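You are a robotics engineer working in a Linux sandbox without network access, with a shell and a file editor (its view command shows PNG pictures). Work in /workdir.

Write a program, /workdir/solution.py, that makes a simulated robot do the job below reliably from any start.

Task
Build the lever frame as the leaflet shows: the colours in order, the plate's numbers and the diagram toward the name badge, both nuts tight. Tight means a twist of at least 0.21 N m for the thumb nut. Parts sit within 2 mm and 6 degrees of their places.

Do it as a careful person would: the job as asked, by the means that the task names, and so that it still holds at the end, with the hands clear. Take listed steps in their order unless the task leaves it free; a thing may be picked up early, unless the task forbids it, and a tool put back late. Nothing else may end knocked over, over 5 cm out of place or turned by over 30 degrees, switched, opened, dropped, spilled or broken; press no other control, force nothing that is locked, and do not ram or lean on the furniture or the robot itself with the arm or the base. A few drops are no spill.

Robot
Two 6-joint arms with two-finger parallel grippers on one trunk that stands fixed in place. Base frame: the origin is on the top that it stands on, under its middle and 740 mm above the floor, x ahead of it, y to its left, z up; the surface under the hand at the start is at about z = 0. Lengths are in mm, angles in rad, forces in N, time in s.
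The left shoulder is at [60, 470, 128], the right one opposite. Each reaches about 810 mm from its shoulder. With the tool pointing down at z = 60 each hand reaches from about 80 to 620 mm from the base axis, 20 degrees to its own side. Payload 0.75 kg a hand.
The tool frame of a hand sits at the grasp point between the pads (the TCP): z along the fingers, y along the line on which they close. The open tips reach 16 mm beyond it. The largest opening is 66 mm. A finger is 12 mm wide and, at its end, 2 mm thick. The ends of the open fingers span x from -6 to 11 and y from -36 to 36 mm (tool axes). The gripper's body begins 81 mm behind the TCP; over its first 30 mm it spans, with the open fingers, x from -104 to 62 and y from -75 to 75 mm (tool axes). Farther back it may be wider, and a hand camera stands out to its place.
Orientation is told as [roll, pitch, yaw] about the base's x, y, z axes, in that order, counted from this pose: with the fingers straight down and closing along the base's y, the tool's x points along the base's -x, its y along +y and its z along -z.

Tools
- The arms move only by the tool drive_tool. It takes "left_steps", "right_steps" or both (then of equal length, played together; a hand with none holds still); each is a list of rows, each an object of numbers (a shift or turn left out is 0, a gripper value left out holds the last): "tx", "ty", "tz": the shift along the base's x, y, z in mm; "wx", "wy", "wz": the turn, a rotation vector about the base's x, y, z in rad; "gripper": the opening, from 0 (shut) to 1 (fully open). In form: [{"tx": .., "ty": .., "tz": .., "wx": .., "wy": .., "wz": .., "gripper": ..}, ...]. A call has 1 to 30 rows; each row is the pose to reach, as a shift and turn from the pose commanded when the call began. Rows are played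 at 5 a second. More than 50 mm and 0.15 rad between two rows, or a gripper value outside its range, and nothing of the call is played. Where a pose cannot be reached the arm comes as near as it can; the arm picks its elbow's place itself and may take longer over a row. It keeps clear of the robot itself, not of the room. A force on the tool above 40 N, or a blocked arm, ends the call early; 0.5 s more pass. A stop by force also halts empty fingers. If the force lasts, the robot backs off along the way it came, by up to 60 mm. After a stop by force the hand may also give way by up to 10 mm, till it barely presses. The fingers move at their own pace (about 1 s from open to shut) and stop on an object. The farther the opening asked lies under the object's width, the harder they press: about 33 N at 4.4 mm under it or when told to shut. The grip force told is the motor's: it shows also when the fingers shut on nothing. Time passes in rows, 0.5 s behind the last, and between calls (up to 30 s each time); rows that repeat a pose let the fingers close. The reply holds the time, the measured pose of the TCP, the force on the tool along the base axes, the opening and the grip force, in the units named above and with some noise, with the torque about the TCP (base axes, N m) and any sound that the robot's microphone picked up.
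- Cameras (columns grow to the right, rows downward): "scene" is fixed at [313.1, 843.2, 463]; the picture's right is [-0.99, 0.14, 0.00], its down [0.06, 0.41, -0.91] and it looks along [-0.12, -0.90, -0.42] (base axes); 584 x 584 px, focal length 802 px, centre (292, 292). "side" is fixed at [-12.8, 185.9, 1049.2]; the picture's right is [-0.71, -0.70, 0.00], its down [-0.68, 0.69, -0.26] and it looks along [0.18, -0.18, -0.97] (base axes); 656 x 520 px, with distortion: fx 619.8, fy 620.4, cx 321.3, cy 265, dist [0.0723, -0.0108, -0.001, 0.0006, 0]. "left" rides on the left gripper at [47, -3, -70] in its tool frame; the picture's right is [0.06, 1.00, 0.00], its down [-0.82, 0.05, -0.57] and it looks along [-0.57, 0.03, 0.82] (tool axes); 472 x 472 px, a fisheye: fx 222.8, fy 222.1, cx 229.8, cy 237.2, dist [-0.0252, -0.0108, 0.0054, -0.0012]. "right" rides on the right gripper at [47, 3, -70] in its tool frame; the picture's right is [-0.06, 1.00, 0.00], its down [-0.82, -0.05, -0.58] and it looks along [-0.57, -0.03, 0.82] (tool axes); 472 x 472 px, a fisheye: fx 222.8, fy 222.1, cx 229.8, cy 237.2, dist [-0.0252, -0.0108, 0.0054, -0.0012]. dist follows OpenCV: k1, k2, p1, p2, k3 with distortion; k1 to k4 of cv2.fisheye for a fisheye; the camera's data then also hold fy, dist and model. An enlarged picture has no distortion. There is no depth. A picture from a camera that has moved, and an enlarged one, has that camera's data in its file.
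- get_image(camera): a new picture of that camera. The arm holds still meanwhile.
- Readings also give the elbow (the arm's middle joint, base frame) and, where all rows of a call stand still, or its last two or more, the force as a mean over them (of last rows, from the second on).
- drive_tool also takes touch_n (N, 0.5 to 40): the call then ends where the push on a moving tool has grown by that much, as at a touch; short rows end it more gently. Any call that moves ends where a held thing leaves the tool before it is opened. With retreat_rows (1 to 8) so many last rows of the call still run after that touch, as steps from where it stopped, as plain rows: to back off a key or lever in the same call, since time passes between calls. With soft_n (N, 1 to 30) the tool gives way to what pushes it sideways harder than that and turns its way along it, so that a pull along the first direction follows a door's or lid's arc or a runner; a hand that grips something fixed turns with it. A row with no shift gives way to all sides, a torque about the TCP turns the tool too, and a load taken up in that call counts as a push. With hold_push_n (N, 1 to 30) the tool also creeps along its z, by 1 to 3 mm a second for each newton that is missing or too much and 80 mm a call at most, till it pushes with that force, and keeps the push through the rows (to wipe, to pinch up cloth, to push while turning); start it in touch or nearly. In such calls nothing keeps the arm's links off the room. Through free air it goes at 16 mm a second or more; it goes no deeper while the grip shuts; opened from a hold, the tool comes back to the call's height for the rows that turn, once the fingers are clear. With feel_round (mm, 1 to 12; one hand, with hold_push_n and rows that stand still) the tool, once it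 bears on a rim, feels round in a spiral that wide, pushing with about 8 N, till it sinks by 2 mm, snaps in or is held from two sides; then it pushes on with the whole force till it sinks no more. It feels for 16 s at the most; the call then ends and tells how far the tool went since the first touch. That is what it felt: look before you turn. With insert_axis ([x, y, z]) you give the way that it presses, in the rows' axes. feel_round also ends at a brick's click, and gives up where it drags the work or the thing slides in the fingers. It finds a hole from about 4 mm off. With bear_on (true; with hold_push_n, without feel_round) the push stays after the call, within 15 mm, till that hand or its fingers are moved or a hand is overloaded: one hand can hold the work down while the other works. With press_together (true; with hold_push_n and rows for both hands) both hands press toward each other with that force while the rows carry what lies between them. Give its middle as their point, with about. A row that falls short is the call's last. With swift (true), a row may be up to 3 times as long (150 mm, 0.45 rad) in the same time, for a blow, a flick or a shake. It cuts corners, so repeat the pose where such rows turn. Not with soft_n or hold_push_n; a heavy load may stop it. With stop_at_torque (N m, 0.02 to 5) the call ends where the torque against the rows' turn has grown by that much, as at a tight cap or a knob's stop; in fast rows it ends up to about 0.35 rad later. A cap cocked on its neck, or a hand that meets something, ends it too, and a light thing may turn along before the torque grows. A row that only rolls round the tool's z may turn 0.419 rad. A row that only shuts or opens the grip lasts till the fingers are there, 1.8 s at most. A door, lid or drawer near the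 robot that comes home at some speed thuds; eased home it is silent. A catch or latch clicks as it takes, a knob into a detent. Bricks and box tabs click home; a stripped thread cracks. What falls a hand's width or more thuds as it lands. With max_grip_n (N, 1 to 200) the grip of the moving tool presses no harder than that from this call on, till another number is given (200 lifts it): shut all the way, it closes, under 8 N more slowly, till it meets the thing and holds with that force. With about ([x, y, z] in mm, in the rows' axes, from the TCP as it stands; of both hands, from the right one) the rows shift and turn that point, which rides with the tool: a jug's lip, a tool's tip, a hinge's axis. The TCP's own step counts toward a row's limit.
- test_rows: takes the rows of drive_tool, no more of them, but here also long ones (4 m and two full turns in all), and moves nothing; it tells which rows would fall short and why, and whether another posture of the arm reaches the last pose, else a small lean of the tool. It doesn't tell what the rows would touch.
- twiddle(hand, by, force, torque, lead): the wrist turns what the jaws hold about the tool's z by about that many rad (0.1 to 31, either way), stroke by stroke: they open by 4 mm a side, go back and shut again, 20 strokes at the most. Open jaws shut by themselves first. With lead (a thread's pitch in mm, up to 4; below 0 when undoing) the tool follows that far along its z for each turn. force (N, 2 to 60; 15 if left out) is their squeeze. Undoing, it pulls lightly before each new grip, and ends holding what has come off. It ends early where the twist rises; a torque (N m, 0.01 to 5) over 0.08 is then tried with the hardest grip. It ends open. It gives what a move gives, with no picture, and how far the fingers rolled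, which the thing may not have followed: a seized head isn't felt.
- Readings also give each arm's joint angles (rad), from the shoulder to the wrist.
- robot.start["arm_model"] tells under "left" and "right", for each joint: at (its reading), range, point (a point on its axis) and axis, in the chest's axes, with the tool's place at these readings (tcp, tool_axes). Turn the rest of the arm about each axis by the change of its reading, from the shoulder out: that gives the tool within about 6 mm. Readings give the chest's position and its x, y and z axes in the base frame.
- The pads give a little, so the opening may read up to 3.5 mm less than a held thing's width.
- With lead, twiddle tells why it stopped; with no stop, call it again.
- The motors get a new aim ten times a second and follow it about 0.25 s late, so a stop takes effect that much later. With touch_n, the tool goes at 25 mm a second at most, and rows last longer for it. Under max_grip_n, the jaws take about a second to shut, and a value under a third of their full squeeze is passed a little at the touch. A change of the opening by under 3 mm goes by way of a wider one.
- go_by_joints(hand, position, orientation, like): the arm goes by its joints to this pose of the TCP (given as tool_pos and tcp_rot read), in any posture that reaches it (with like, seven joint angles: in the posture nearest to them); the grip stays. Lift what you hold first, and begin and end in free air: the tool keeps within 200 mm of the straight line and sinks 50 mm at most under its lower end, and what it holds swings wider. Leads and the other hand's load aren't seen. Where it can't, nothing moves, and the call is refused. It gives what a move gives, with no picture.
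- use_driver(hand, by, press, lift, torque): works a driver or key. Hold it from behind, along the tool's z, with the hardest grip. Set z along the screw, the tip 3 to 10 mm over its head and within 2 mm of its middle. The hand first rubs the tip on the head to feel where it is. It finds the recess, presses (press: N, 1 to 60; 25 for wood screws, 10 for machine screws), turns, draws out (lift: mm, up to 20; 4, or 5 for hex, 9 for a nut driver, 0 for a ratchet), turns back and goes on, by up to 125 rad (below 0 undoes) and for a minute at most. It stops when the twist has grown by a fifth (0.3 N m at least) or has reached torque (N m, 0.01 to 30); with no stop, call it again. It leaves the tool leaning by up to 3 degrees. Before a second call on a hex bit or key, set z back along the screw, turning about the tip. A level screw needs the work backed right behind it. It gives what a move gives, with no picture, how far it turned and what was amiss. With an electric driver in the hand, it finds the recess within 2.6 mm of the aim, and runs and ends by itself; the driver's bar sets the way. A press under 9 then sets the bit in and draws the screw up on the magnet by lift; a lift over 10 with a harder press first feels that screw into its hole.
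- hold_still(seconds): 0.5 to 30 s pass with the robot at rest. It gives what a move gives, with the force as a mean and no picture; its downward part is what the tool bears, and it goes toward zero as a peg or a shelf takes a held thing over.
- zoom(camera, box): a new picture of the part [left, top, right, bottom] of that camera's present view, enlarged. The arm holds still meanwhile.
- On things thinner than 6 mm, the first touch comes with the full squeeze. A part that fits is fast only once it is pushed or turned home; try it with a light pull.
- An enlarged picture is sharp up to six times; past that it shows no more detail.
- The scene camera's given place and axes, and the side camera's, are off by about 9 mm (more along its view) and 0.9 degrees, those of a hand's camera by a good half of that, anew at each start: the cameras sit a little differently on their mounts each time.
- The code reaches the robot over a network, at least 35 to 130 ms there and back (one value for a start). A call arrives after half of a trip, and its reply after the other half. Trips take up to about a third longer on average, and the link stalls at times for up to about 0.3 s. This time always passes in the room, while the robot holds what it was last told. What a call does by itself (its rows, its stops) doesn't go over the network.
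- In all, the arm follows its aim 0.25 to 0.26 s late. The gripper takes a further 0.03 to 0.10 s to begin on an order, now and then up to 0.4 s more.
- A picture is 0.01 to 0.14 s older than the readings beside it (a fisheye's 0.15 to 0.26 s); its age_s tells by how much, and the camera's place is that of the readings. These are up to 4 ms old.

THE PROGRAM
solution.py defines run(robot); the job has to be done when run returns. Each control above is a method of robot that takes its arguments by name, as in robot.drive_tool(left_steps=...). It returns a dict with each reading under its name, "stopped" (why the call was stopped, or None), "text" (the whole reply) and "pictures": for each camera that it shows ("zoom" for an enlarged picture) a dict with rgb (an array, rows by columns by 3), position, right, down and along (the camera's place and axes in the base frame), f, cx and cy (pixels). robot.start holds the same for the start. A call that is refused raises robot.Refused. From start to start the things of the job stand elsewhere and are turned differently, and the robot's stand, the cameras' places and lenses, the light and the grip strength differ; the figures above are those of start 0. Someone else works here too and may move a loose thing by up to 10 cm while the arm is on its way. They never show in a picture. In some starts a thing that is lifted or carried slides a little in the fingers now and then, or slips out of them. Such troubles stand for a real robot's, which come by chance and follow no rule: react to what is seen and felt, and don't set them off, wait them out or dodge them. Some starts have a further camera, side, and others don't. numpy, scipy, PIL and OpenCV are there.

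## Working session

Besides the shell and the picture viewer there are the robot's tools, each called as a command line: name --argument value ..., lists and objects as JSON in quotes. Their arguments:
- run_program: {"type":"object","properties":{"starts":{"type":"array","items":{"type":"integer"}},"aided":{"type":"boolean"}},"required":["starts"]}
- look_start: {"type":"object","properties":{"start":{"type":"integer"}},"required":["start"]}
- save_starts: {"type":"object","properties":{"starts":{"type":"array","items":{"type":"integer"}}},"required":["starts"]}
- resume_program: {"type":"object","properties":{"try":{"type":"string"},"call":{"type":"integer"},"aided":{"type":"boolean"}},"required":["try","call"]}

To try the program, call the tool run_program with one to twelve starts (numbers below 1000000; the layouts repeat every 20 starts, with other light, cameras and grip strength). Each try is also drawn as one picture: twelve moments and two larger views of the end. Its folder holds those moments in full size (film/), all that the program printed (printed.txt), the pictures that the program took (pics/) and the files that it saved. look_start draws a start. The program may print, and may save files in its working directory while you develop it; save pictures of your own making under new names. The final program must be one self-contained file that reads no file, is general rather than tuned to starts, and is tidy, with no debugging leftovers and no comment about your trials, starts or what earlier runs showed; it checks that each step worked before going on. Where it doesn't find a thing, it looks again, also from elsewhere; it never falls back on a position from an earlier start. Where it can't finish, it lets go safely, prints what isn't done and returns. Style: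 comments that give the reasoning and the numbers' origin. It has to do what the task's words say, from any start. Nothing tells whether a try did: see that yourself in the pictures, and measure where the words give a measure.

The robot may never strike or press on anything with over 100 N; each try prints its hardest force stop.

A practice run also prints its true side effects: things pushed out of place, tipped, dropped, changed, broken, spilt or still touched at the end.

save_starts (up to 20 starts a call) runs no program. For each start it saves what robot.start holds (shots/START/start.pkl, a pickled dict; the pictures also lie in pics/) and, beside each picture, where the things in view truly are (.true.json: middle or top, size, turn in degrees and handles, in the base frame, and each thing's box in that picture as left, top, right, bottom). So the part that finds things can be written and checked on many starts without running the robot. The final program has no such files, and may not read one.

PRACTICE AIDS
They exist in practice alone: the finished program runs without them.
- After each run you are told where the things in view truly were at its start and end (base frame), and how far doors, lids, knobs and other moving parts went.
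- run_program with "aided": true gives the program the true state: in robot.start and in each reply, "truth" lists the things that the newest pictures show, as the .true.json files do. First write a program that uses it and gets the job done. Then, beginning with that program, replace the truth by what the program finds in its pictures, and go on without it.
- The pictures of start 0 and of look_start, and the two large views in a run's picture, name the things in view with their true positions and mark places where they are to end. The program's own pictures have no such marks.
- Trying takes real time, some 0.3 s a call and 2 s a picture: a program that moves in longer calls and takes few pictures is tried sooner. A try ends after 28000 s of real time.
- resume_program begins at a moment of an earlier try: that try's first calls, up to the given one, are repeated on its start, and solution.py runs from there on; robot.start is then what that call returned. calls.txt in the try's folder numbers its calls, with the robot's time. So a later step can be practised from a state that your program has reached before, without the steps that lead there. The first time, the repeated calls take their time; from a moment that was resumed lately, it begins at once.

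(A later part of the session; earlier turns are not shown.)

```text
truly, at the end (base frame, mm): lever frame base middle [286.0, 59.0, 36.0], turned -82.0 degrees; yellow signal lever middle [173.0, 27.0, 83.0], turned -111.0 degrees; red signal lever middle [212.0, 384.0, 67.0], turned -80.0 degrees; blue signal lever middle [316.0, 288.0, 67.0], turned -80.0 degrees; black signal lever middle [222.0, 329.0, 67.0], turned -80.0 degrees; brown signal lever middle [147.0, -50.0, 61.0], turned -90.0 degrees; white signal lever middle [231.0, 274.0, 67.0], turned -80.0 degrees; slotted plate middle [275.0, -291.0, 21.0], turned -90.0 degrees; spacer pillar middle [196.0, -176.0, 23.0], turned -90.0 degrees; spacer pillar middle [196.0, -226.0, 23.0], turned -90.0 degrees; track diagram middle [365.0, -291.0, 60.0], turned -90.0 degrees; thumb nut middle [198.0, -331.0, 13.0], turned 90.0 degrees; thumb nut middle [198.0, -396.0, 13.0], turned 90.0 degrees; fittings board middle [280.0, -291.0, 10.0], turned -90.0 degrees; lever frame leaflet middle [491.0, 44.0, 133.0], turned -90.0 degrees; lever board middle [264.0, 336.0, 7.0], turned -80.0 degrees
7 1. 1.9 -0.6]
[83 202s]   turned 0.69 0.57
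[83 202s]  spot lever 1 0.81 113 -> 0.69 0.66 92 [309. 329. 26. -41. -75. -73.]
[83 202s] FOUND yellow lever [308.7 328.6 26.4 -41.1 -75.5 -72.8]
[85 236s] check brown lever 0.69 [ 0.2 -0. 0.9 0.1 -0. -0.3]
[89 242s] gap 4.8 [ 0. -0.7 0.2 0.3 -0.6 0.4]
[93 254s] sight brown lever 0.99 [-0.1 0.6 1.1 1.3 -0.1 -0.3] 4.8
[103 267s]  wide 0.52 0.71
[103 267s] check yellow lever 0.71 [ -4.9 -0.7 6.7 -5.1 -10.4 9.4]
[106 273s] gap 9.9 [ 0.1 -1.9 -0.7 0.1 0.2 -0.9]
Setback: the left arm: it fell short
checkpoint trouble118 call 119 t 298.6
[119 299s] TROUBLE the left arm: it fell short ('thought', array([ 170., 19., 25., -4., -0., -114.]), 'true', [([165.0, 11.0, 87.0], 63.0, 10), ([172.0, 27.0, 84.0], -110.0, 12)], 'base', [([286.0, 59.0, 36.0], -82.0, 0)])
Setback: the left hand finds no free way
checkpoint trouble121 call 122 t 302.6
[122 303s] TROUBLE the left hand finds no free way ('thought', array([ 170., 19., 25., -4., -0., -114.]), 'true', [([173.0, 27.0, 84.0], -110.0, 12)], 'base', [([286.0, 59.0, 36.0], -82.0, 0)])
Setback: the left hand finds no free way
checkpoint trouble124 call 125 t 307.1
[125 307s] TROUBLE the left hand finds no free way ('thought', array([ 170., 19., 24., -4., -0., -114.]), 'true', [([173.0, 27.0, 84.0], -110.0, 12)], 'base', [([286.0, 59.0, 36.0], -82.0, 0)])
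Setback: the left hand finds no free way
checkpoint trouble127 call 128 t 311.6
[128 312s] TROUBLE the left hand finds no free way ('thought', array([ 170., 19., 24., -4., -0., -114.]), 'true', [([173.0, 27.0, 84.0], -110.0, 12)], 'base', [([286.0, 59.0, 36.0], -82.0, 0)])
Setback: the left hand finds no free way
checkpoint trouble130 call 131 t 315.7
[131 316s] TROUBLE the left hand finds no free way ('thought', array([ 170., 19., 24., -4., -0., -114.]), 'true', [([173.0, 27.0, 83.0], -110.0, 12)], 'base', [([286.0, 59.0, 36.0], -82.0, 0)])
Setback: the left hand finds no free way
[132 317s] TROUBLE the left hand finds no free way 
Setback: the left hand finds no free way
[133 318s] TROUBLE the left hand finds no free way 
Setback: the left hand finds no free way
[134 320s] TROUBLE the left hand finds no free way 
Setback: the left hand finds no free way
[134 320s] TROUBLE the left hand finds no free way 
Not done: the yellow lever, the red lever, the blue lever, the black lever, the brown lever, the white lever, the left pillar, the right pillar, the plate, the left nut, the right nut, the diagram
calls 134 time 320.2 real 699

start 35: the program ran to its end; ended at 1210 s after 702 calls; force stops 0; side effects: none; picture: runs/029_start35/film.png
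truly, at the start (base frame, mm): lever frame base middle [261.0, 46.0, 36.0], turned -99.0 degrees; yellow signal lever middle [323.0, 330.0, 67.0], turned -90.0 degrees; red signal lever middle [237.0, 386.0, 67.0], turned -90.0 degrees; blue signal lever middle [323.0, 274.0, 67.0], turned -90.0 degrees; black signal lever middle [237.0, 330.0, 67.0], turned -90.0 degrees; brown signal lever middle [323.0, 386.0, 67.0], turned -90.0 degrees; white signal lever middle [237.0, 274.0, 67.0], turned -90.0 degrees; slotted plate middle [285.0, -285.0, 21.0], turned -90.0 degrees; spacer pillar middle [205.0, -170.0, 23.0], turned -90.0 degrees; spacer pillar middle [205.0, -220.0, 23.0], turned -90.0 degrees; track diagram middle [375.0, -285.0, 60.0], turned -90.0 degrees; thumb nut middle [208.0, -325.0, 13.0], turned 90.0 degrees; thumb nut middle [208.0, -390.0, 13.0], turned 90.0 degrees; fittings board middle [290.0, -285.0, 10.0], turned -90.0 degrees; lever frame leaflet middle [500.0, 50.0, 133.0], turned -90.0 degrees; lever board middle [280.0, 330.0, 7.0], turned -90.0 degrees
truly, at the end (base frame, mm): lever frame base middle [261.0, 45.0, 36.0], turned -99.0 degrees; yellow signal lever middle [255.0, 122.0, 79.0], turned -99.0 degrees; red signal lever middle [251.0, 92.0, 79.0], turned -99.0 degrees; blue signal lever middle [246.0, 63.0, 79.0], turned -99.0 degrees; black signal lever middle [241.0, 33.0, 79.0], turned -99.0 degrees; brown signal lever middle [236.0, 3.0, 79.0], turned -99.0 degrees; white signal lever middle [232.0, -26.0, 79.0], turned -99.0 degrees; slotted plate middle [243.0, 48.0, 55.0], turned -99.0 degrees; spacer pillar middle [262.0, 169.0, 35.0], turned 15.0 degrees; spacer pillar middle [224.0, -73.0, 35.0], turned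 -10.0 degrees; track diagram middle [304.0, 38.0, 72.0], turned -99.0 degrees; thumb nut middle [263.0, 168.0, 64.0], turned -5.0 degrees; thumb nut middle [224.0, -73.0, 64.0], turned 72.0 degrees; lever board middle [280.0, 330.0, 7.0], turned -90.0 degrees; fittings board middle [290.0, -285.0, 10.0], turned -90.0 degrees; lever frame leaflet middle [500.0, 50.0, 133.0], turned -90.0 degrees
1 27.3 [-0.6 -1.3 -0.3 0. -0.3 -0.6]
[618 1064s]  s 0.05 27.3 [-1. -1.3 0.3 -0. -0.5 -0.6]
[620 1070s]  s 0.05 27.6 [ 0.2 -1.1 0.2 0.1 -0.2 -0.6]
[622 1076s]  s 0.04 27.3 [ 0.4 -1.1 0.3 0.1 -0.2 -0.6]
[624 1081s]  s 0.07 27.1 [ 0.5 -1.2 0.7 0.3 -0.2 -0.7]
[626 1087s]  s 0.04 27.2 [ 0.8 -1.1 0.9 0.1 -0.1 -0.2]
[628 1092s]  s 0.03 27.3 [ 0.9 -1.2 1. 0. -0.1 -0.5]
[633 1097s]  base 0.86 92 [ 0.3 -0.4 -0. 0. -0. 0.2]
[633 1097s] CONFIRM nut 0.86 [-0.2 -0.2 -1.5 0.8 0.6 -7.7] -1.3
[633 1097s] nut z 59.3
[636 1104s]  s 0.04 27.5 [-0.5 -1. 0.4 0.2 -0.4 -0.5]
[638 1109s]  s 0.03 27.3 [ 0.8 -1. 0.4 0.1 0. -0.3]
[640 1115s]  s 0.06 27.4 [-0.3 -1. 0.1 0.1 -0.2 -0.5]
[642 1120s]  s 0.04 27.3 [-0.5 -1. 0.2 -0. -0.3 -0.3]
[644 1126s]  s 0.04 27.1 [-0.7 -0.9 0. -0. -0.3 -0.3]
[646 1131s]  s 0.09 27.4 [-0.6 -1. 0.1 0. -0.3 -0.4]
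[648 1137s]  s 0.01 27.0 [-0.7 -1.1 0.3 0. -0.3 -0.4]
[650 1143s]  s 0.06 27.6 [-0.5 -0.9 0.1 -0. -0.3 -0.1]
[652 1149s]  s 0.22 28.1 [-0.5 -0.9 0.2 -0. -0.2 -1.6]
[656 1151s]  base 0.83 94 [-0.2 -1.1 0.2 -0. 0.1 0.5]
[656 1151s] CONFIRM nut 0.84 [-0.1 -0.1 -1.4 0.5 0.8 11.9] -1.2
[656 1151s] nut z 57.9
[660 1157s]  t 30 0.0 28.5 [-0.1 -0. 0.1 -0. 0.1 -0.2]
[661 1158s]  t 27 -0.03 28.1 [-0.4 -0.1 0.1 0.1 -0.1 -0. ]
[662 1159s]  t 24 -0.09 27.7 [-0.7 -0.3 0.3 0.2 -0.2 0.1]
[663 1159s]  t 21 0.03 27.1 [-1.1 -0.3 0.3 0.2 -0.3 -0.4]
[664 1160s]  t 19 0.2 27.0 [-0.7 -0.2 0.3 0.2 -0.1 -1.4]
[665 1161s]  t 16 0.29 27.0 [-0.5 -0.2 0.3 0.2 -0.2 -1.9]
[666 1162s]  t 13 0.32 26.9 [-0.5 -0.2 0.2 0.2 -0.2 -2.4]
[667 1162s]  t 10 0.36 26.9 [-0.5 -0.1 0.2 0.2 -0.2 -2.8]
[671 1166s]  base 0.84 95 [-0.8 1. 1.1 -0. 0. -0.3]
[671 1166s] CONFIRM nut 0.85 [-0.3 0.1 0.9 1. 0.8 6.4] 1.3
checkpoint nut call 672 t 1167.0
Fitted: the right nut
[672 1167s] STEP set_diagram diagram
[674 1171s] check diagram 0.9 [ 0.5 1.7 0.1 0.4 -0. 0. ]
[677 1176s] gap 4.3 [-0.1 -0.7 -0.3 0.5 0.1 -0.1]
[682 1184s] sight diagram 0.91 [-2.9 0.6 -0.4 1.3 0.4 -0. ] 4.3
[683 1184s]  base 0.72 333 [ 0.4 -1.1 0.6 0.2 -0. 0. ]
[685 1186s] sight diagram 0.86 [ 0.3 0.7 -0. 0.4 0.1 -0.2] 4.3
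[686 1186s]  base 0.84 297 [-0.4 -0.3 -1.1 -0. 0. -0. ]
[691 1195s] sight diagram 0.87 [-0.7 0. 0. 0.2 0.4 -0. ] 4.3
[692 1195s]  base 0.8 275 [-0.6 0.6 -0.5 0.1 0. 0.1]
[692 1195s] SEAT diagram [-0.1 -0.6 2.7 0.1 0.9 0.3]
[696 1199s]  base 0.81 279 [-0. 0.1 -0. -0. 0. 0. ]
[696 1199s] CONFIRM diagram 0.93 [ 0. -0.5 0.2 0.4 0.2 0. ] 0.5
Fitted: the diagram
The lever frame is built.
calls 702 time 1210.0 real 1745

start 36: the program ran to its end; ended at 549 s after 375 calls; force stops 1, the hardest at 40 N; side effects: none; picture: runs/029_start36/film.png
truly, at the start (base frame, mm): lever frame base middle [286.0, 68.0, 36.0], turned -85.0 degrees; yellow signal lever middle [317.0, 326.0, 67.0], turned -95.0 degrees; red signal lever middle [236.0, 389.0, 67.0], turned -95.0 degrees; blue signal lever middle [312.0, 270.0, 67.0], turned -95.0 degrees; black signal lever middle [231.0, 333.0, 67.0], turned -95.0 degrees; brown signal lever middle [321.0, 382.0, 67.0], turned -95.0 degrees; white signal lever middle [227.0, 277.0, 67.0], turned -95.0 degrees; slotted plate middle [285.0, -277.0, 21.0], turned -89.0 degrees; spacer pillar middle [202.0, -164.0, 23.0], turned -89.0 degrees; spacer pillar middle [203.0, -214.0, 23.0], turned -89.0 degrees; track diagram middle [375.0, -275.0, 60.0], turned -89.0 degrees; thumb nut middle [209.0, -319.0, 13.0], turned 91.0 degrees; thumb nut middle [210.0, -384.0, 13.0], turned 91.0 degrees; lever frame leaflet middle [493.0, 63.0, 133.0], turned -89.0 degrees; fittings board middle [290.0, -277.0, 10.0], turned -89.0 degrees; lever board middle [274.0, 330.0, 7.0], turned -95.0 degrees
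truly, at the end (base frame, mm): lever frame base middle [286.0, 68.0, 36.0], turned -85.0 degrees; yellow signal lever middle [261.0, 142.0, 79.0], turned -85.0 degrees; red signal lever middle [263.0, 112.0, 79.0], turned -85.0 degrees; blue signal lever middle [266.0, 82.0, 79.0], turned -85.0 degrees; black signal lever middle [269.0, 52.0, 79.0], turned -85.0 degrees; brown signal lever middle [272.0, 22.0, 79.0], turned -85.0 degrees; white signal lever middle [274.0, -8.0, 79.0], turned -85.0 degrees; slotted plate middle [267.0, 66.0, 55.0], turned -85.0 degrees; spacer pillar middle [256.0, 188.0, 35.0], turned 27.0 degrees; spacer pillar middle [279.0, -55.0, 35.0], turned 9.0 degrees; track diagram middle [375.0, -275.0, 60.0], turned -89.0 degrees; thumb nut middle [122.0, 29.0, 7.0], turned 127.0 degrees; thumb nut middle [210.0, -384.0, 13.0], turned 91.0 degrees; fittings board middle [290.0, -277.0, 10.0], turned -89.0 degrees; lever board middle [274.0, 330.0, 7.0], turned -94.0 degrees; lever frame leaflet middle [493.0, 63.0, 133.0], turned -89.0 degrees
-81.]), 'true', [([133.0, 26.0, 15.0], 122.0, 146), ([210.0, -384.0, 13.0], 91.0, 0), ([122.0, 29.0, 7.0], 127.0, 180)], 'base', [([286.0, 68.0, 36.0], -85.0, 0)])
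[346 509s]  spot nut 1 0.85 87 -> 0.8 0.77 77 [119. 28. -8. 3. 2. 22.]
[347 509s]  spot nut 1 0.76 78 -> 0.62 0.51 59 [119. 28. -1. 2. 1. 22.]
[348 509s]  spot nut 1 0.62 57 -> 0.42 0.31 39 [124. 28. 37. 0. -2. -5.]
[349 509s]  spot nut 1 0.61 26 -> 0.3 0.17 24 [11. 23. 22. 4. 19. 9.]
[350 509s]  spot nut 1 0.59 19 -> 0.31 0.2 22 [ 9. -28. 24. -7. 14. -1.]
[350 509s] FOUND nut [119.5 28. -8.3 0. 0. 22.2]
[352 514s] check nut 0.7 [ 0.8 -1.5 2.4 -0. -0. 0. ]
Setback: the left arm: stopped in row 2 (left hand): the force on the tool passed its limit at 40 N (the readings are from after the stop); the commanded pose is now the measured one
checkpoint trouble356 call 357 t 520.2
[357 520s] TROUBLE the left arm: stopped in row 2 (left hand): the force on the tool passed its limit at 40 N (the readings are from after the stop); the commanded pose is now the measured one ('thought', array([122., 27., -8., 0., 0., 22.]), 'true', [([122.0, 29.0, 7.0], 127.0, 180), ([210.0, -384.0, 13.0], 91.0, 0)], 'base', [([286.0, 68.0, 36.0], -85.0, 0)])
Setback: the left hand finds no free way
checkpoint trouble362 call 363 t 531.2
[363 531s] TROUBLE the left hand finds no free way ('thought', array([122., 27., -8., 0., 0., 22.]), 'true', [([122.0, 29.0, 7.0], 127.0, 180), ([210.0, -384.0, 13.0], 91.0, 0)], 'base', [([286.0, 68.0, 36.0], -85.0, 0)])
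Setback: the left hand finds no free way
checkpoint trouble365 call 366 t 535.4
[366 535s] TROUBLE the left hand finds no free way ('thought', array([122., 27., -8., 0., 0., 22.]), 'true', [([122.0, 29.0, 7.0], 127.0, 180), ([210.0, -384.0, 13.0], 91.0, 0)], 'base', [([286.0, 68.0, 36.0], -85.0, 0)])
Setback: the left hand finds no free way
checkpoint trouble368 call 369 t 539.6
[369 540s] TROUBLE the left hand finds no free way ('thought', array([122., 27., -8., 0., 0., 22.]), 'true', [([122.0, 29.0, 7.0], 127.0, 180), ([210.0, -384.0, 13.0], 91.0, 0)], 'base', [([286.0, 68.0, 36.0], -85.0, 0)])
Setback: the left hand finds no free way
checkpoint trouble371 call 372 t 543.7
[372 544s] TROUBLE the left hand finds no free way ('thought', array([122., 27., -8., 0., 0., 22.]), 'true', [([122.0, 29.0, 7.0], 127.0, 180), ([210.0, -384.0, 13.0], 91.0, 0)], 'base', [([286.0, 68.0, 36.0], -85.0, 0)])
Not done: the left nut, the right nut, the diagram
calls 375 time 549.1 real 844

start 37: the program ran to its end; ended at 1297 s after 760 calls; force stops 0; side effects: none; picture: runs/029_start37/film.png
truly, at the start (base frame, mm): lever frame base middle [275.0, 68.0, 36.0], turned -84.0 degrees; yellow signal lever middle [323.0, 330.0, 67.0], turned -90.0 degrees; red signal lever middle [237.0, 386.0, 67.0], turned -90.0 degrees; blue signal lever middle [323.0, 274.0, 67.0], turned -90.0 degrees; black signal lever middle [237.0, 330.0, 67.0], turned -90.0 degrees; brown signal lever middle [323.0, 386.0, 67.0], turned -90.0 degrees; white signal lever middle [237.0, 274.0, 67.0], turned -90.0 degrees; slotted plate middle [276.0, -288.0, 21.0], turned -90.0 degrees; spacer pillar middle [195.0, -173.0, 23.0], turned -90.0 degrees; spacer pillar middle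 [195.0, -223.0, 23.0], turned -90.0 degrees; track diagram middle [366.0, -287.0, 60.0], turned -90.0 degrees; thumb nut middle [199.0, -328.0, 13.0], turned 90.0 degrees; thumb nut middle [199.0, -393.0, 13.0], turned 90.0 degrees; lever frame leaflet middle [489.0, 49.0, 133.0], turned -90.0 degrees; lever board middle [280.0, 330.0, 7.0], turned -90.0 degrees; fittings board middle [280.0, -288.0, 10.0], turned -90.0 degrees
truly, at the end (base frame, mm): lever frame base middle [273.0, 67.0, 36.0], turned -85.0 degrees; yellow signal lever middle [248.0, 140.0, 79.0], turned -85.0 degrees; red signal lever middle [251.0, 110.0, 79.0], turned -85.0 degrees; blue signal lever middle [254.0, 80.0, 79.0], turned -85.0 degrees; black signal lever middle [256.0, 50.0, 79.0], turned -85.0 degrees; brown signal lever middle [259.0, 21.0, 79.0], turned -85.0 degrees; white signal lever middle [262.0, -9.0, 79.0], turned -85.0 degrees; slotted plate middle [255.0, 66.0, 55.0], turned -85.0 degrees; spacer pillar middle [244.0, 187.0, 35.0], turned 9.0 degrees; spacer pillar middle [266.0, -56.0, 35.0], turned 4.0 degrees; track diagram middle [317.0, 71.0, 72.0], turned -85.0 degrees; thumb nut middle [244.0, 187.0, 64.0], turned 8.0 degrees; thumb nut middle [266.0, -56.0, 64.0], turned -58.0 degrees; fittings board middle [280.0, -287.0, 10.0], turned -90.0 degrees; lever board middle [280.0, 330.0, 7.0], turned -90.0 degrees; lever frame leaflet middle [490.0, 49.0, 133.0], turned -90.0 degrees
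3 [ 0.4 -1.3 0.6 0.1 -0.4 -0.6]
[667 1147s]  s 0.05 27.5 [ 0.4 -1.4 0.1 0.1 -0.4 -0.5]
[669 1153s]  s 0.03 27.6 [ 0.3 -1.2 0.1 0.1 -0.3 -0.7]
[671 1159s]  s 0.02 27.3 [-0.2 -1.1 -0.8 0.1 -0.5 -0.6]
[673 1165s]  s 0.01 27.4 [ 0. -1.1 0.1 0.1 -0.4 -0.4]
[678 1170s]  base 0.85 74 [ 0.1 -0. -0. -0. 0. -0.1]
[678 1170s] CONFIRM nut 0.87 [-0.1 0.3 -1.6 0.6 0.5 -7. ] -1.4
[678 1170s] nut z 58.9
[688 1184s]  s 0.01 27.5 [ 0.7 -1.3 -1.2 -0. -0.3 -0. ]
[690 1190s]  s 0.06 27.3 [ 1.2 -1.2 -0.9 0.1 -0.1 -0.1]
[692 1196s]  s 0.09 27.6 [-0. -1.3 -0.9 0.2 -0.5 -0.7]
[694 1202s]  s 0.02 27.4 [ 0.8 -1.3 0. 0.2 -0.3 -0. ]
[696 1208s]  s 0.08 27.5 [ 0.7 -1.1 0.1 0.1 -0.4 -0.5]
[698 1213s]  s 0.06 27.5 [ 1.2 -1.5 -0.1 0.1 -0.2 -0.5]
[700 1220s]  s 0.03 27.3 [ 0.3 -1.1 -1.1 0.1 -0.3 -0. ]
[702 1225s]  s 0.14 27.4 [ 0.2 -1. -0.5 0.1 -0.5 -1.2]
[706 1228s]  base 0.84 76 [ 0.2 -0.2 -0.4 -0. 0.1 0.1]
[706 1228s] CONFIRM nut 0.85 [-0.1 0.9 -0.5 0.6 0.8 -5.4] -0.3
[706 1228s] nut z 58.4
[710 1234s]  t 30 -0.03 28.3 [-0.3 -0.1 0.3 0.2 -0. 0.2]
[711 1235s]  t 27 0.07 28.5 [ 0. -0. 0.3 0.1 0. -0.8]
[712 1236s]  t 24 -0.02 28.1 [ 0.6 -0.1 0.2 0.1 0.1 -0.1]
[713 1236s]  t 21 -0.11 27.4 [ 0.9 -0.1 0.1 0. 0.1 0.4]
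[714 1237s]  t 19 0.14 26.8 [ 1.3 0. -0. 0. 0.1 -0.9]
[715 1238s]  t 16 0.13 26.8 [ 1.4 0. -0. 0.1 0.2 -1.1]
[716 1239s]  t 13 0.2 26.8 [ 1.4 0.1 -0. 0. 0.2 -1.6]
[717 1240s]  t 10 0.19 26.7 [ 1.3 0.1 -0. 0.1 0.2 -1.7]
[718 1240s]  t 7 0.3 26.7 [ 1.2 0.1 -0. 0.1 0.1 -2.2]
[719 1241s]  t 4 0.32 26.7 [ 1.4 0.1 -0. 0.2 0.1 -2.4]
[720 1242s]  t 1 0.41 26.7 [ 1.4 -0.1 0.1 0.1 0.1 -2.7]
[724 1245s]  base 0.84 81 [ 0. -0.2 0.1 0. -0. -0.2]
[724 1245s] CONFIRM nut 0.83 [-0. 0.6 0.5 0.8 0.5 12.3] 0.7
checkpoint nut call 725 t 1246.5
Fitted: the right nut
[725 1246s] STEP set_diagram diagram
[727 1250s] check diagram 0.88 [ 1.2 -1.2 5.7 -0.1 -0. -0.5]
[734 1259s] gap 4.3 [ 2.5 -0.4 1.3 0.1 0.5 0.8]
[739 1268s] sight diagram 0.82 [ 1.4 -0.1 0.8 -0. -0.1 -0.5] 4.2
[740 1268s]  base 0.8 297 [0.4 1.7 1.4 0.1 0.1 0.3]
[742 1270s] sight diagram 0.84 [ 0.3 -0.1 0.5 0.1 -0.1 -0.1] 4.2
[743 1270s]  base 0.8 325 [ 0. 0.4 -0.3 -0. 0. 0.1]
[749 1280s] sight diagram 0.88 [ 0.1 -0.2 -0.4 -0.3 0.2 -0. ] 4.2
[750 1280s]  base 0.8 279 [-0. 0.1 -0.3 0. -0. 0. ]
[750 1280s] SEAT diagram [ 0.2 -0.6 1.1 -0.5 0.4 0.3]
[754 1284s]  base 0.81 285 [-0.1 -0.1 0. 0. -0. -0. ]
[754 1284s] CONFIRM diagram 0.93 [ 0.3 -0.3 -0. 0.1 0. 0.1] 0.0
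Fitted: the diagram
The lever frame is built.
calls 760 time 1296.5 real 1799

start 38: the program ran to its end; ended at 1228 s after 716 calls; force stops 0; side effects: none; picture: runs/029_start38/film.png
truly, at the start (base frame, mm): lever frame base middle [290.0, 57.0, 36.0], turned -98.0 degrees; yellow signal lever middle [313.0, 328.0, 67.0], turned -92.0 degrees; red signal lever middle [228.0, 386.0, 67.0], turned -92.0 degrees; blue signal lever middle [311.0, 272.0, 67.0], turned -92.0 degrees; black signal lever middle [227.0, 330.0, 67.0], turned -92.0 degrees; brown signal lever middle [314.0, 384.0, 67.0], turned -92.0 degrees; white signal lever middle [225.0, 274.0, 67.0], turned -92.0 degrees; slotted plate middle [284.0, -287.0, 21.0], turned -91.0 degrees; spacer pillar middle [206.0, -171.0, 23.0], turned -91.0 degrees; spacer pillar middle [205.0, -221.0, 23.0], turned -91.0 degrees; track diagram middle [374.0, -289.0, 60.0], turned -91.0 degrees; thumb nut middle [206.0, -326.0, 13.0], turned 89.0 degrees; thumb nut middle [204.0, -391.0, 13.0], turned 89.0 degrees; lever frame leaflet middle [505.0, 44.0, 133.0], turned -91.0 degrees; lever board middle [270.0, 329.0, 7.0], turned -92.0 degrees; fittings board middle [288.0, -287.0, 10.0], turned -91.0 degrees
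truly, at the end (base frame, mm): lever frame base middle [290.0, 56.0, 36.0], turned -98.0 degrees; yellow signal lever middle [283.0, 133.0, 79.0], turned -98.0 degrees; red signal lever middle [279.0, 104.0, 79.0], turned -98.0 degrees; blue signal lever middle [274.0, 74.0, 79.0], turned -98.0 degrees; black signal lever middle [271.0, 44.0, 79.0], turned -98.0 degrees; brown signal lever middle [266.0, 14.0, 79.0], turned -98.0 degrees; white signal lever middle [262.0, -15.0, 79.0], turned -98.0 degrees; slotted plate middle [272.0, 59.0, 55.0], turned -98.0 degrees; spacer pillar middle [290.0, 179.0, 35.0], turned 14.0 degrees; spacer pillar middle [256.0, -62.0, 35.0], turned -10.0 degrees; track diagram middle [334.0, 50.0, 72.0], turned -98.0 degrees; thumb nut middle [289.0, 180.0, 64.0], turned 127.0 degrees; thumb nut middle [256.0, -62.0, 64.0], turned 129.0 degrees; lever board middle [270.0, 329.0, 7.0], turned -92.0 degrees; fittings board middle [288.0, -287.0, 10.0], turned -91.0 degrees; lever frame leaflet middle [505.0, 44.0, 133.0], turned -91.0 degrees
 -0. 0.1 -0.3]
[627 1060s] CONFIRM nut 0.87 [ 0. -0.1 -2. 0.8 0.2 -4.7] -1.8
[627 1060s] nut z 61.2
[634 1070s]  s 0.02 29.3 [ 0.6 0.7 -0. 0.1 -0.2 -0.2]
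[636 1076s]  s 0.01 27.3 [ 1. 1. -0.6 0.2 -0.1 -0.7]
[638 1081s]  s 0.06 27.5 [ 0.4 1. -1.1 0.1 -0.3 -0.5]
[640 1087s]  s 0.04 29.1 [ 0.4 0.9 -0.9 0.2 -0.3 -0.6]
[642 1092s]  s 0.02 29.4 [-0.3 0.8 -0.5 -0. -0.5 -0.5]
[644 1098s]  s -0.02 27.3 [-0.7 1. -0.7 0. -0.6 -0.3]
[646 1104s]  s 0.0 29.2 [ 0.3 0.8 -0.7 -0. -0.4 -0.2]
[648 1109s]  s 0.03 28.9 [ 0.7 0.8 -0.6 0.1 -0.3 -0.4]
[650 1115s]  s 0.08 27.4 [ 0.9 0.9 -0.7 0.1 -0.2 -0.7]
[652 1121s]  s 0.03 28.6 [-0.4 0.9 -0.6 -0. -0.6 -0.4]
[657 1126s]  base 0.85 72 [-0.2 -0.8 -0.2 0. -0. 0.3]
[657 1126s] CONFIRM nut 0.88 [ -0.1 -0.2 -1.8 0.7 0. -15.4] -1.7
[657 1126s] nut z 59.4
[660 1133s]  s 0.01 29.3 [ 1. 0.5 -0.5 0.1 -0. -0.8]
[662 1138s]  s 0.06 27.7 [-0.1 0.6 -0.3 0. -0.3 -0.4]
[664 1144s]  s 0.05 29.0 [-0.6 0.7 -0.3 0. -0.5 -0.5]
[666 1150s]  s 0.02 29.4 [-0.6 0.7 -0.7 -0.1 -0.5 -0.3]
[668 1156s]  s 0.03 27.4 [-0.4 0.7 -0.7 0. -0.6 -0.4]
[670 1162s]  s 0.05 27.2 [-1.4 0.6 -0.8 -0.1 -0.7 -0.1]
[672 1168s]  s 0.07 27.5 [-1. 0.4 -0.9 0. -0.7 -0.3]
[674 1174s]  s 0.17 28.7 [-1.8 0.8 -1.1 -0.1 -0.9 -1.1]
[678 1177s]  base 0.85 74 [ 0. -0.3 0.4 -0.1 0.1 0.3]
[678 1177s] CONFIRM nut 0.9 [ 0.1 -0.1 -1.5 0.7 0.4 6.3] -1.3
[678 1177s] nut z 57.9
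[681 1181s]  t 30 -0.01 27.2 [-0.3 0.7 0.1 0. -0.1 0.1]
[682 1182s]  t 27 0.19 27.3 [-0.2 0.8 0.1 -0.1 -0. -1.6]
[683 1183s]  t 24 0.37 27.0 [ 0. 0.9 0. -0.1 -0. -2.8]
[684 1184s]  t 21 0.42 27.0 [ 0.1 0.9 0. 0. 0. -2.9]
[688 1186s]  base 0.83 82 [-0.4 -0.1 -0.1 -0. -0.1 -0.1]
[688 1186s] CONFIRM nut 0.89 [-0.2 -0. -0. 0.7 0.5 2.4] 0.2
checkpoint nut call 689 t 1187.9
Fitted: the right nut
[689 1188s] STEP set_diagram diagram
[691 1192s] check diagram 0.9 [ 0.7 0.1 -0. 0.1 -0. 0. ]
[693 1196s] gap 4.1 [ 0.6 -0.7 0.3 -0.2 0.3 0.1]
[698 1204s] sight diagram 0.86 [-2.7 0.4 0. 0.3 0.4 -0. ] 4.0
[699 1204s]  base 0.8 334 [ 0. -0.5 0.1 0.2 0.1 -0. ]
[701 1206s] sight diagram 0.86 [ 1.2 -0.1 -0.4 -0.1 -0.2 -0.1] 4.0
[702 1206s]  base 0.82 315 [ 0.1 -0. 0.1 0. -0. 0. ]
[705 1214s] sight diagram 0.91 [-0.8 0.2 0.3 0.1 0.2 -0. ] 4.0
[706 1214s]  base 0.77 276 [-0.4 0.4 -0.5 -0. -0. -0. ]
[706 1214s] SEAT diagram [ 0. -0.7 1.2 -0.1 0.4 0.2]
[710 1217s]  base 0.78 276 [ 0. -0.1 0.1 -0. 0. 0. ]
[710 1217s] CONFIRM diagram 0.95 [-0. -0.5 -0. 0.2 0.1 0. ] 0.2
Fitted: the diagram
The lever frame is built.
calls 716 time 1228.4 real 1715

start 39: the program ran to its end; ended at 1684 s after 875 calls; force stops 0; side effects: none; picture: runs/029_start39/film.png
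truly, at the start (base frame, mm): lever frame base middle [294.0, 43.0, 36.0], turned -98.0 degrees; yellow signal lever middle [315.0, 345.0, 67.0], turned -81.0 degrees; red signal lever middle [221.0, 387.0, 67.0], turned -81.0 degrees; blue signal lever middle [324.0, 290.0, 67.0], turned -81.0 degrees; black signal lever middle [230.0, 331.0, 67.0], turned -81.0 degrees; brown signal lever middle [306.0, 400.0, 67.0], turned -81.0 degrees; white signal lever middle [239.0, 276.0, 67.0], turned -81.0 degrees; slotted plate middle [287.0, -281.0, 21.0], turned -88.0 degrees; spacer pillar middle [204.0, -168.0, 23.0], turned -88.0 degrees; spacer pillar middle [206.0, -218.0, 23.0], turned -88.0 degrees; track diagram middle [377.0, -279.0, 60.0], turned -88.0 degrees; thumb nut middle [212.0, -323.0, 13.0], turned 92.0 degrees; thumb nut middle [213.0, -388.0, 13.0], turned 92.0 degrees; lever frame leaflet middle [493.0, 60.0, 133.0], turned -88.0 degrees; fittings board middle [292.0, -281.0, 10.0], turned -88.0 degrees; lever board middle [273.0, 338.0, 7.0], turned -81.0 degrees
truly, at the end (base frame, mm): lever frame base middle [293.0, 43.0, 36.0], turned -98.0 degrees; yellow signal lever middle [286.0, 119.0, 79.0], turned 82.0 degrees; red signal lever middle [281.0, 90.0, 79.0], turned -98.0 degrees; blue signal lever middle [277.0, 60.0, 79.0], turned -98.0 degrees; black signal lever middle [273.0, 30.0, 79.0], turned -98.0 degrees; brown signal lever middle [268.0, 0.0, 79.0], turned -98.0 degrees; white signal lever middle [264.0, -29.0, 79.0], turned -98.0 degrees; slotted plate middle [275.0, 45.0, 55.0], turned -98.0 degrees; spacer pillar middle [291.0, 166.0, 35.0], turned -75.0 degrees; spacer pillar middle [258.0, -76.0, 35.0], turned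 -5.0 degrees; track diagram middle [336.0, 36.0, 72.0], turned -98.0 degrees; thumb nut middle [292.0, 166.0, 64.0], turned -161.0 degrees; thumb nut middle [258.0, -76.0, 64.0], turned 166.0 degrees; fittings board middle [292.0, -281.0, 10.0], turned -88.0 degrees; lever board middle [272.0, 342.0, 7.0], turned -81.0 degrees; lever frame leaflet middle [493.0, 60.0, 133.0], turned -88.0 degrees
[-0.6 -1.3 1.5 -0. -0.1 -0.5]
[781 1517s]  s 0.06 29.2 [ 0.3 -1.2 1. 0.1 0. -0.3]
[783 1523s]  s 0.04 27.2 [ 0.3 -1.3 0.5 0.1 0. -0.3]
[785 1528s]  s 0.05 29.0 [ 1.1 -1.5 -0.2 0.1 0.2 -0.5]
[787 1534s]  s 0.02 29.2 [ 0.3 -1.4 -0.3 0. -0.1 -0.3]
[789 1540s]  s 0.02 27.2 [ 1. -1.1 -1.1 0. 0. -0.2]
[791 1546s]  s 0.04 29.1 [ 0.4 -1.2 -1.2 0.1 -0.2 -0.5]
[793 1552s]  s 0.03 29.2 [-0.3 -1.1 -1.4 0. -0.4 -0.8]
[795 1558s]  s 0.01 27.6 [ 0.3 -1.2 -1.2 0.1 -0.3 -0.8]
[800 1563s]  base 0.87 74 [ 0.4 -0. 0. -0. -0. -0.1]
[800 1563s] CONFIRM nut 0.85 [ 0.4 -0.2 -1.8 0.3 1. 8.6] -1.6
[800 1563s] nut z 59.4
[803 1570s]  s 0.07 27.5 [ 1.3 -1.2 -1.1 0.1 -0.1 -0.7]
[805 1575s]  s 0.02 29.1 [ 0.6 -0.8 -0.9 0.1 -0.3 -0.6]
[807 1581s]  s 0.03 29.2 [ 0.3 -1.2 -0.7 0. -0.3 -0.5]
[809 1587s]  s 0.04 27.3 [ 0.1 -1.4 -0.5 0.1 -0.5 -0.3]
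[811 1593s]  s 0.07 29.3 [ 0.6 -1.1 0.1 0.1 -0.4 -0.7]
[813 1598s]  s 0.02 28.9 [ 1.2 -1.2 -0.1 0.1 -0.2 -0.2]
[815 1604s]  s 0.0 27.4 [ 0.7 -0.9 -0.5 0.1 -0.2 -0.5]
[817 1610s]  s 0.34 27.7 [ 0.4 -1. -0.7 0. -0.3 -2.7]
[821 1613s]  base 0.86 75 [-0.1 -0.3 0.1 0. -0. -0. ]
[821 1613s] CONFIRM nut 0.88 [ 0.4 -0. -1.7 0.6 -0. 12.2] -1.5
[821 1613s] nut z 57.7
[831 1625s]  t 30 0.03 28.6 [-0. -1.1 0.7 0.2 0. -0.2]
[832 1626s]  t 27 0.11 28.2 [ 0.2 -1.1 0.7 0.1 -0.1 -0.6]
[833 1627s]  t 24 -0.04 27.8 [ 0.3 -1.2 0.6 0.1 -0. 0.2]
[834 1628s]  t 21 -0.02 27.1 [ 0.4 -1. 0.7 -0.1 -0.2 -0.2]
[835 1629s]  t 19 0.23 26.8 [ 0.4 -0.9 0.6 0. -0.1 -1.5]
[836 1630s]  t 16 0.36 26.7 [ 0.2 -0.8 0.6 0.1 -0. -2.5]
[837 1630s]  t 13 0.44 26.7 [ 0. -0.8 0.6 0.2 -0. -2.8]
[841 1633s]  base 0.89 79 [-0.4 0.6 0. 0. -0. -0. ]
[841 1633s] CONFIRM nut 0.86 [-0.1 0.1 0.4 0.3 1.1 8.8] 0.7
checkpoint nut call 842 t 1634.8
Fitted: the right nut
[842 1635s] STEP set_diagram diagram
[844 1639s] check diagram 0.88 [ 0.7 -2. 7.1 -0.3 -0.1 0.1]
[848 1645s] gap 4.3 [-0.6 -0.4 0.4 -0.1 0.5 0.6]
[853 1653s] sight diagram 0.83 [ 2.2 1.4 1.3 0.6 -0.4 -0.1] 4.3
[854 1653s]  base 0.84 298 [0.3 2.5 1.6 0.1 0.1 0.4]
[856 1655s] sight diagram 0.85 [ 0.1 0.2 -0.1 -0.1 0. -0. ] 4.3
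[857 1655s]  base 0.84 318 [ 0.2 0.4 -0.2 0. 0.1 0.1]
[864 1667s] sight diagram 0.87 [ 0. 1.3 -0.3 0.4 0.7 -0.3] 4.3
[865 1667s]  base 0.81 255 [ 0.2 0.1 -0.5 -0.1 -0.1 -0.1]
[865 1667s] SEAT diagram [-0. -0.8 1.9 0.3 1. 0.3]
[869 1671s]  base 0.81 261 [-0.1 -0. -0. 0. -0. -0. ]
[869 1671s] CONFIRM diagram 0.89 [ 0.4 -0.4 0.2 0.1 0. 0. ] 0.2
Fitted: the diagram
The lever frame is built.
calls 875 time 1683.5 real 2384

start 40: the program ran to its end; ended at 552 s after 368 calls; force stops 2, the hardest at 43 N; side effects: lev nut0 is still touched; picture: runs/029_start40/film.png
truly, at the start (base frame, mm): lever frame base middle [268.0, 33.0, 36.0], turned -85.0 degrees; yellow signal lever middle [305.0, 340.0, 67.0], turned -68.0 degrees; red signal lever middle [204.0, 360.0, 67.0], turned -68.0 degrees; blue signal lever middle [326.0, 289.0, 67.0], turned -68.0 degrees; black signal lever middle [225.0, 308.0, 67.0], turned -68.0 degrees; brown signal lever middle [284.0, 392.0, 67.0], turned -68.0 degrees; white signal lever middle [246.0, 256.0, 67.0], turned -68.0 degrees; slotted plate middle [285.0, -285.0, 21.0], turned -90.0 degrees; spacer pillar middle [205.0, -170.0, 23.0], turned -90.0 degrees; spacer pillar middle [205.0, -220.0, 23.0], turned -90.0 degrees; track diagram middle [375.0, -285.0, 60.0], turned -90.0 degrees; thumb nut middle [208.0, -325.0, 13.0], turned 90.0 degrees; thumb nut middle [208.0, -390.0, 13.0], turned 90.0 degrees; lever frame leaflet middle [500.0, 50.0, 133.0], turned -90.0 degrees; fittings board middle [290.0, -285.0, 10.0], turned -90.0 degrees; lever board middle [265.0, 324.0, 7.0], turned -68.0 degrees
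truly, at the end (base frame, mm): lever frame base middle [268.0, 33.0, 36.0], turned -85.0 degrees; yellow signal lever middle [243.0, 106.0, 79.0], turned -84.0 degrees; red signal lever middle [246.0, 76.0, 79.0], turned -85.0 degrees; blue signal lever middle [249.0, 46.0, 79.0], turned -85.0 degrees; black signal lever middle [252.0, 17.0, 79.0], turned -85.0 degrees; brown signal lever middle [254.0, -13.0, 79.0], turned -85.0 degrees; white signal lever middle [258.0, -43.0, 79.0], turned -85.0 degrees; slotted plate middle [250.0, 31.0, 55.0], turned -85.0 degrees; spacer pillar middle [238.0, 153.0, 35.0], turned -175.0 degrees; spacer pillar middle [262.0, -90.0, 35.0], turned 6.0 degrees; track diagram middle [375.0, -285.0, 60.0], turned -90.0 degrees; thumb nut middle [284.0, -308.0, 200.0], turned 28.0 degrees; thumb nut middle [208.0, -390.0, 13.0], turned 90.0 degrees; fittings board middle [290.0, -285.0, 10.0], turned -90.0 degrees; lever board middle [265.0, 324.0, 7.0], turned -68.0 degrees; lever frame leaflet middle [500.0, 50.0, 133.0], turned -90.0 degrees
334 484s] sight nut 0.49 [ -2.3 -2.3 -17.7 1.7 -0.6 1.1] 8.3
Setback: the nut is not seen in the fingers
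checkpoint trouble334 call 335 t 485.9
[335 486s] TROUBLE the nut is not seen in the fingers ('thought', array([ 166., 14., 27., -1., -4., -180.]), 'true', [([162.0, 8.0, 16.0], -29.0, 92), ([208.0, -390.0, 13.0], 90.0, 0)], 'base', [([268.0, 33.0, 36.0], -85.0, 0)])
[341 496s]  wide 0.28 0.38
[341 496s] sight nut 0.38 [ -0.7 -1.2 1. 2.2 18.9 -11.5] 8.3
[342 496s]  wide 0.26 0.51
[342 496s] sight nut 0.51 [ 8.4 -0.8 12. -2.1 -21.2 -1.6] 8.3
Setback: the right arm: it fell short
checkpoint trouble344 call 345 t 500.7
[345 501s] TROUBLE the right arm: it fell short ('thought', array([ 148., 26., 29., 1., 4., -177.]), 'true', [([165.0, 16.0, 14.0], 145.0, 89), ([208.0, -390.0, 13.0], 90.0, 0)], 'base', [([268.0, 33.0, 36.0], -85.0, 0)])
Setback: the right arm: it fell short
checkpoint trouble349 call 350 t 509.8
[350 510s] TROUBLE the right arm: it fell short ('thought', array([176., 7., 147., 1., 5., 179.]), 'true', [([166.0, 16.0, 14.0], 146.0, 89), ([208.0, -390.0, 13.0], 90.0, 0), ([191.0, -3.0, 133.0], 158.0, 84)], 'base', [([268.0, 33.0, 36.0], -85.0, 0)])
[356 525s] sight nut 0.36 [-0.7 -0.6 -0.8 -0.1 -1.3 -4. ] 8.4
[357 525s]  wide 0.4 0.57
[357 525s] sight nut 0.57 [-10.2 2.7 -9.9 0.1 1.7 17.3] 8.4
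Setback: the right arm: stopped in row 3 (right hand): the force on the tool passed its limit at 43 N (the readings are from after the stop); the commanded pose is now the measured one
checkpoint trouble360 call 361 t 530.2
[361 530s] TROUBLE the right arm: stopped in row 3 (right hand): the force on the tool passed its limit at 43 N (the readings are from after the stop); the commanded pose is now the measured one ('thought', array([147., -43., 18., 1., 1., -60.]), 'true', [([149.0, -40.0, 14.0], -84.0, 78), ([208.0, -390.0, 13.0], 90.0, 0)], 'base', [([268.0, 33.0, 36.0], -85.0, 0)])
Setback: the right hand finds no free way
checkpoint trouble363 call 364 t 536.8
[364 537s] TROUBLE the right hand finds no free way ('thought', array([147., -43., 18., 1., 1., -60.]), 'true', [([149.0, -40.0, 14.0], -84.0, 78), ([208.0, -390.0, 13.0], 90.0, 0)], 'base', [([268.0, 33.0, 36.0], -85.0, 0)])
Setback: the right hand finds no free way
[366 539s] TROUBLE the right hand finds no free way 
Setback: the right hand finds no free way
[367 543s] TROUBLE the right hand finds no free way 
Not done: the left nut, the right nut, the diagram
calls 368 time 551.6 real 923

start 41: the program ran to its end; ended at 1390 s after 807 calls; force stops 1, the hardest at 40 N; side effects: none; picture: runs/029_start41/film.png
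truly, at the start (base frame, mm): lever frame base middle [297.0, 57.0, 36.0], turned -77.0 degrees; yellow signal lever middle [307.0, 337.0, 67.0], turned -83.0 degrees; red signal lever middle [215.0, 383.0, 67.0], turned -83.0 degrees; blue signal lever middle [313.0, 281.0, 67.0], turned -83.0 degrees; black signal lever middle [221.0, 327.0, 67.0], turned -83.0 degrees; brown signal lever middle [300.0, 393.0, 67.0], turned -83.0 degrees; white signal lever middle [228.0, 271.0, 67.0], turned -83.0 degrees; slotted plate middle [285.0, -285.0, 21.0], turned -90.0 degrees; spacer pillar middle [205.0, -170.0, 23.0], turned -90.0 degrees; spacer pillar middle [205.0, -220.0, 23.0], turned -90.0 degrees; track diagram middle [375.0, -285.0, 60.0], turned -90.0 degrees; thumb nut middle [208.0, -325.0, 13.0], turned 90.0 degrees; thumb nut middle [208.0, -390.0, 13.0], turned 90.0 degrees; lever frame leaflet middle [500.0, 51.0, 133.0], turned -90.0 degrees; fittings board middle [290.0, -285.0, 10.0], turned -90.0 degrees; lever board middle [264.0, 332.0, 7.0], turned -83.0 degrees
truly, at the end (base frame, mm): lever frame base middle [294.0, 55.0, 36.0], turned -78.0 degrees; yellow signal lever middle [261.0, 125.0, 79.0], turned -78.0 degrees; red signal lever middle [267.0, 96.0, 79.0], turned -78.0 degrees; blue signal lever middle [274.0, 66.0, 79.0], turned -78.0 degrees; black signal lever middle [280.0, 37.0, 79.0], turned -78.0 degrees; brown signal lever middle [286.0, 8.0, 79.0], turned -78.0 degrees; white signal lever middle [292.0, -22.0, 79.0], turned -78.0 degrees; slotted plate middle [276.0, 51.0, 55.0], turned -78.0 degrees; spacer pillar middle [251.0, 171.0, 35.0], turned -169.0 degrees; spacer pillar middle [302.0, -67.0, 35.0], turned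 12.0 degrees; track diagram middle [337.0, 64.0, 72.0], turned -78.0 degrees; thumb nut middle [252.0, 171.0, 64.0], turned -76.0 degrees; thumb nut middle [302.0, -68.0, 64.0], turned 149.0 degrees; fittings board middle [290.0, -285.0, 10.0], turned -90.0 degrees; lever board middle [264.0, 332.0, 7.0], turned -83.0 degrees; lever frame leaflet middle [500.0, 51.0, 133.0], turned -90.0 degrees
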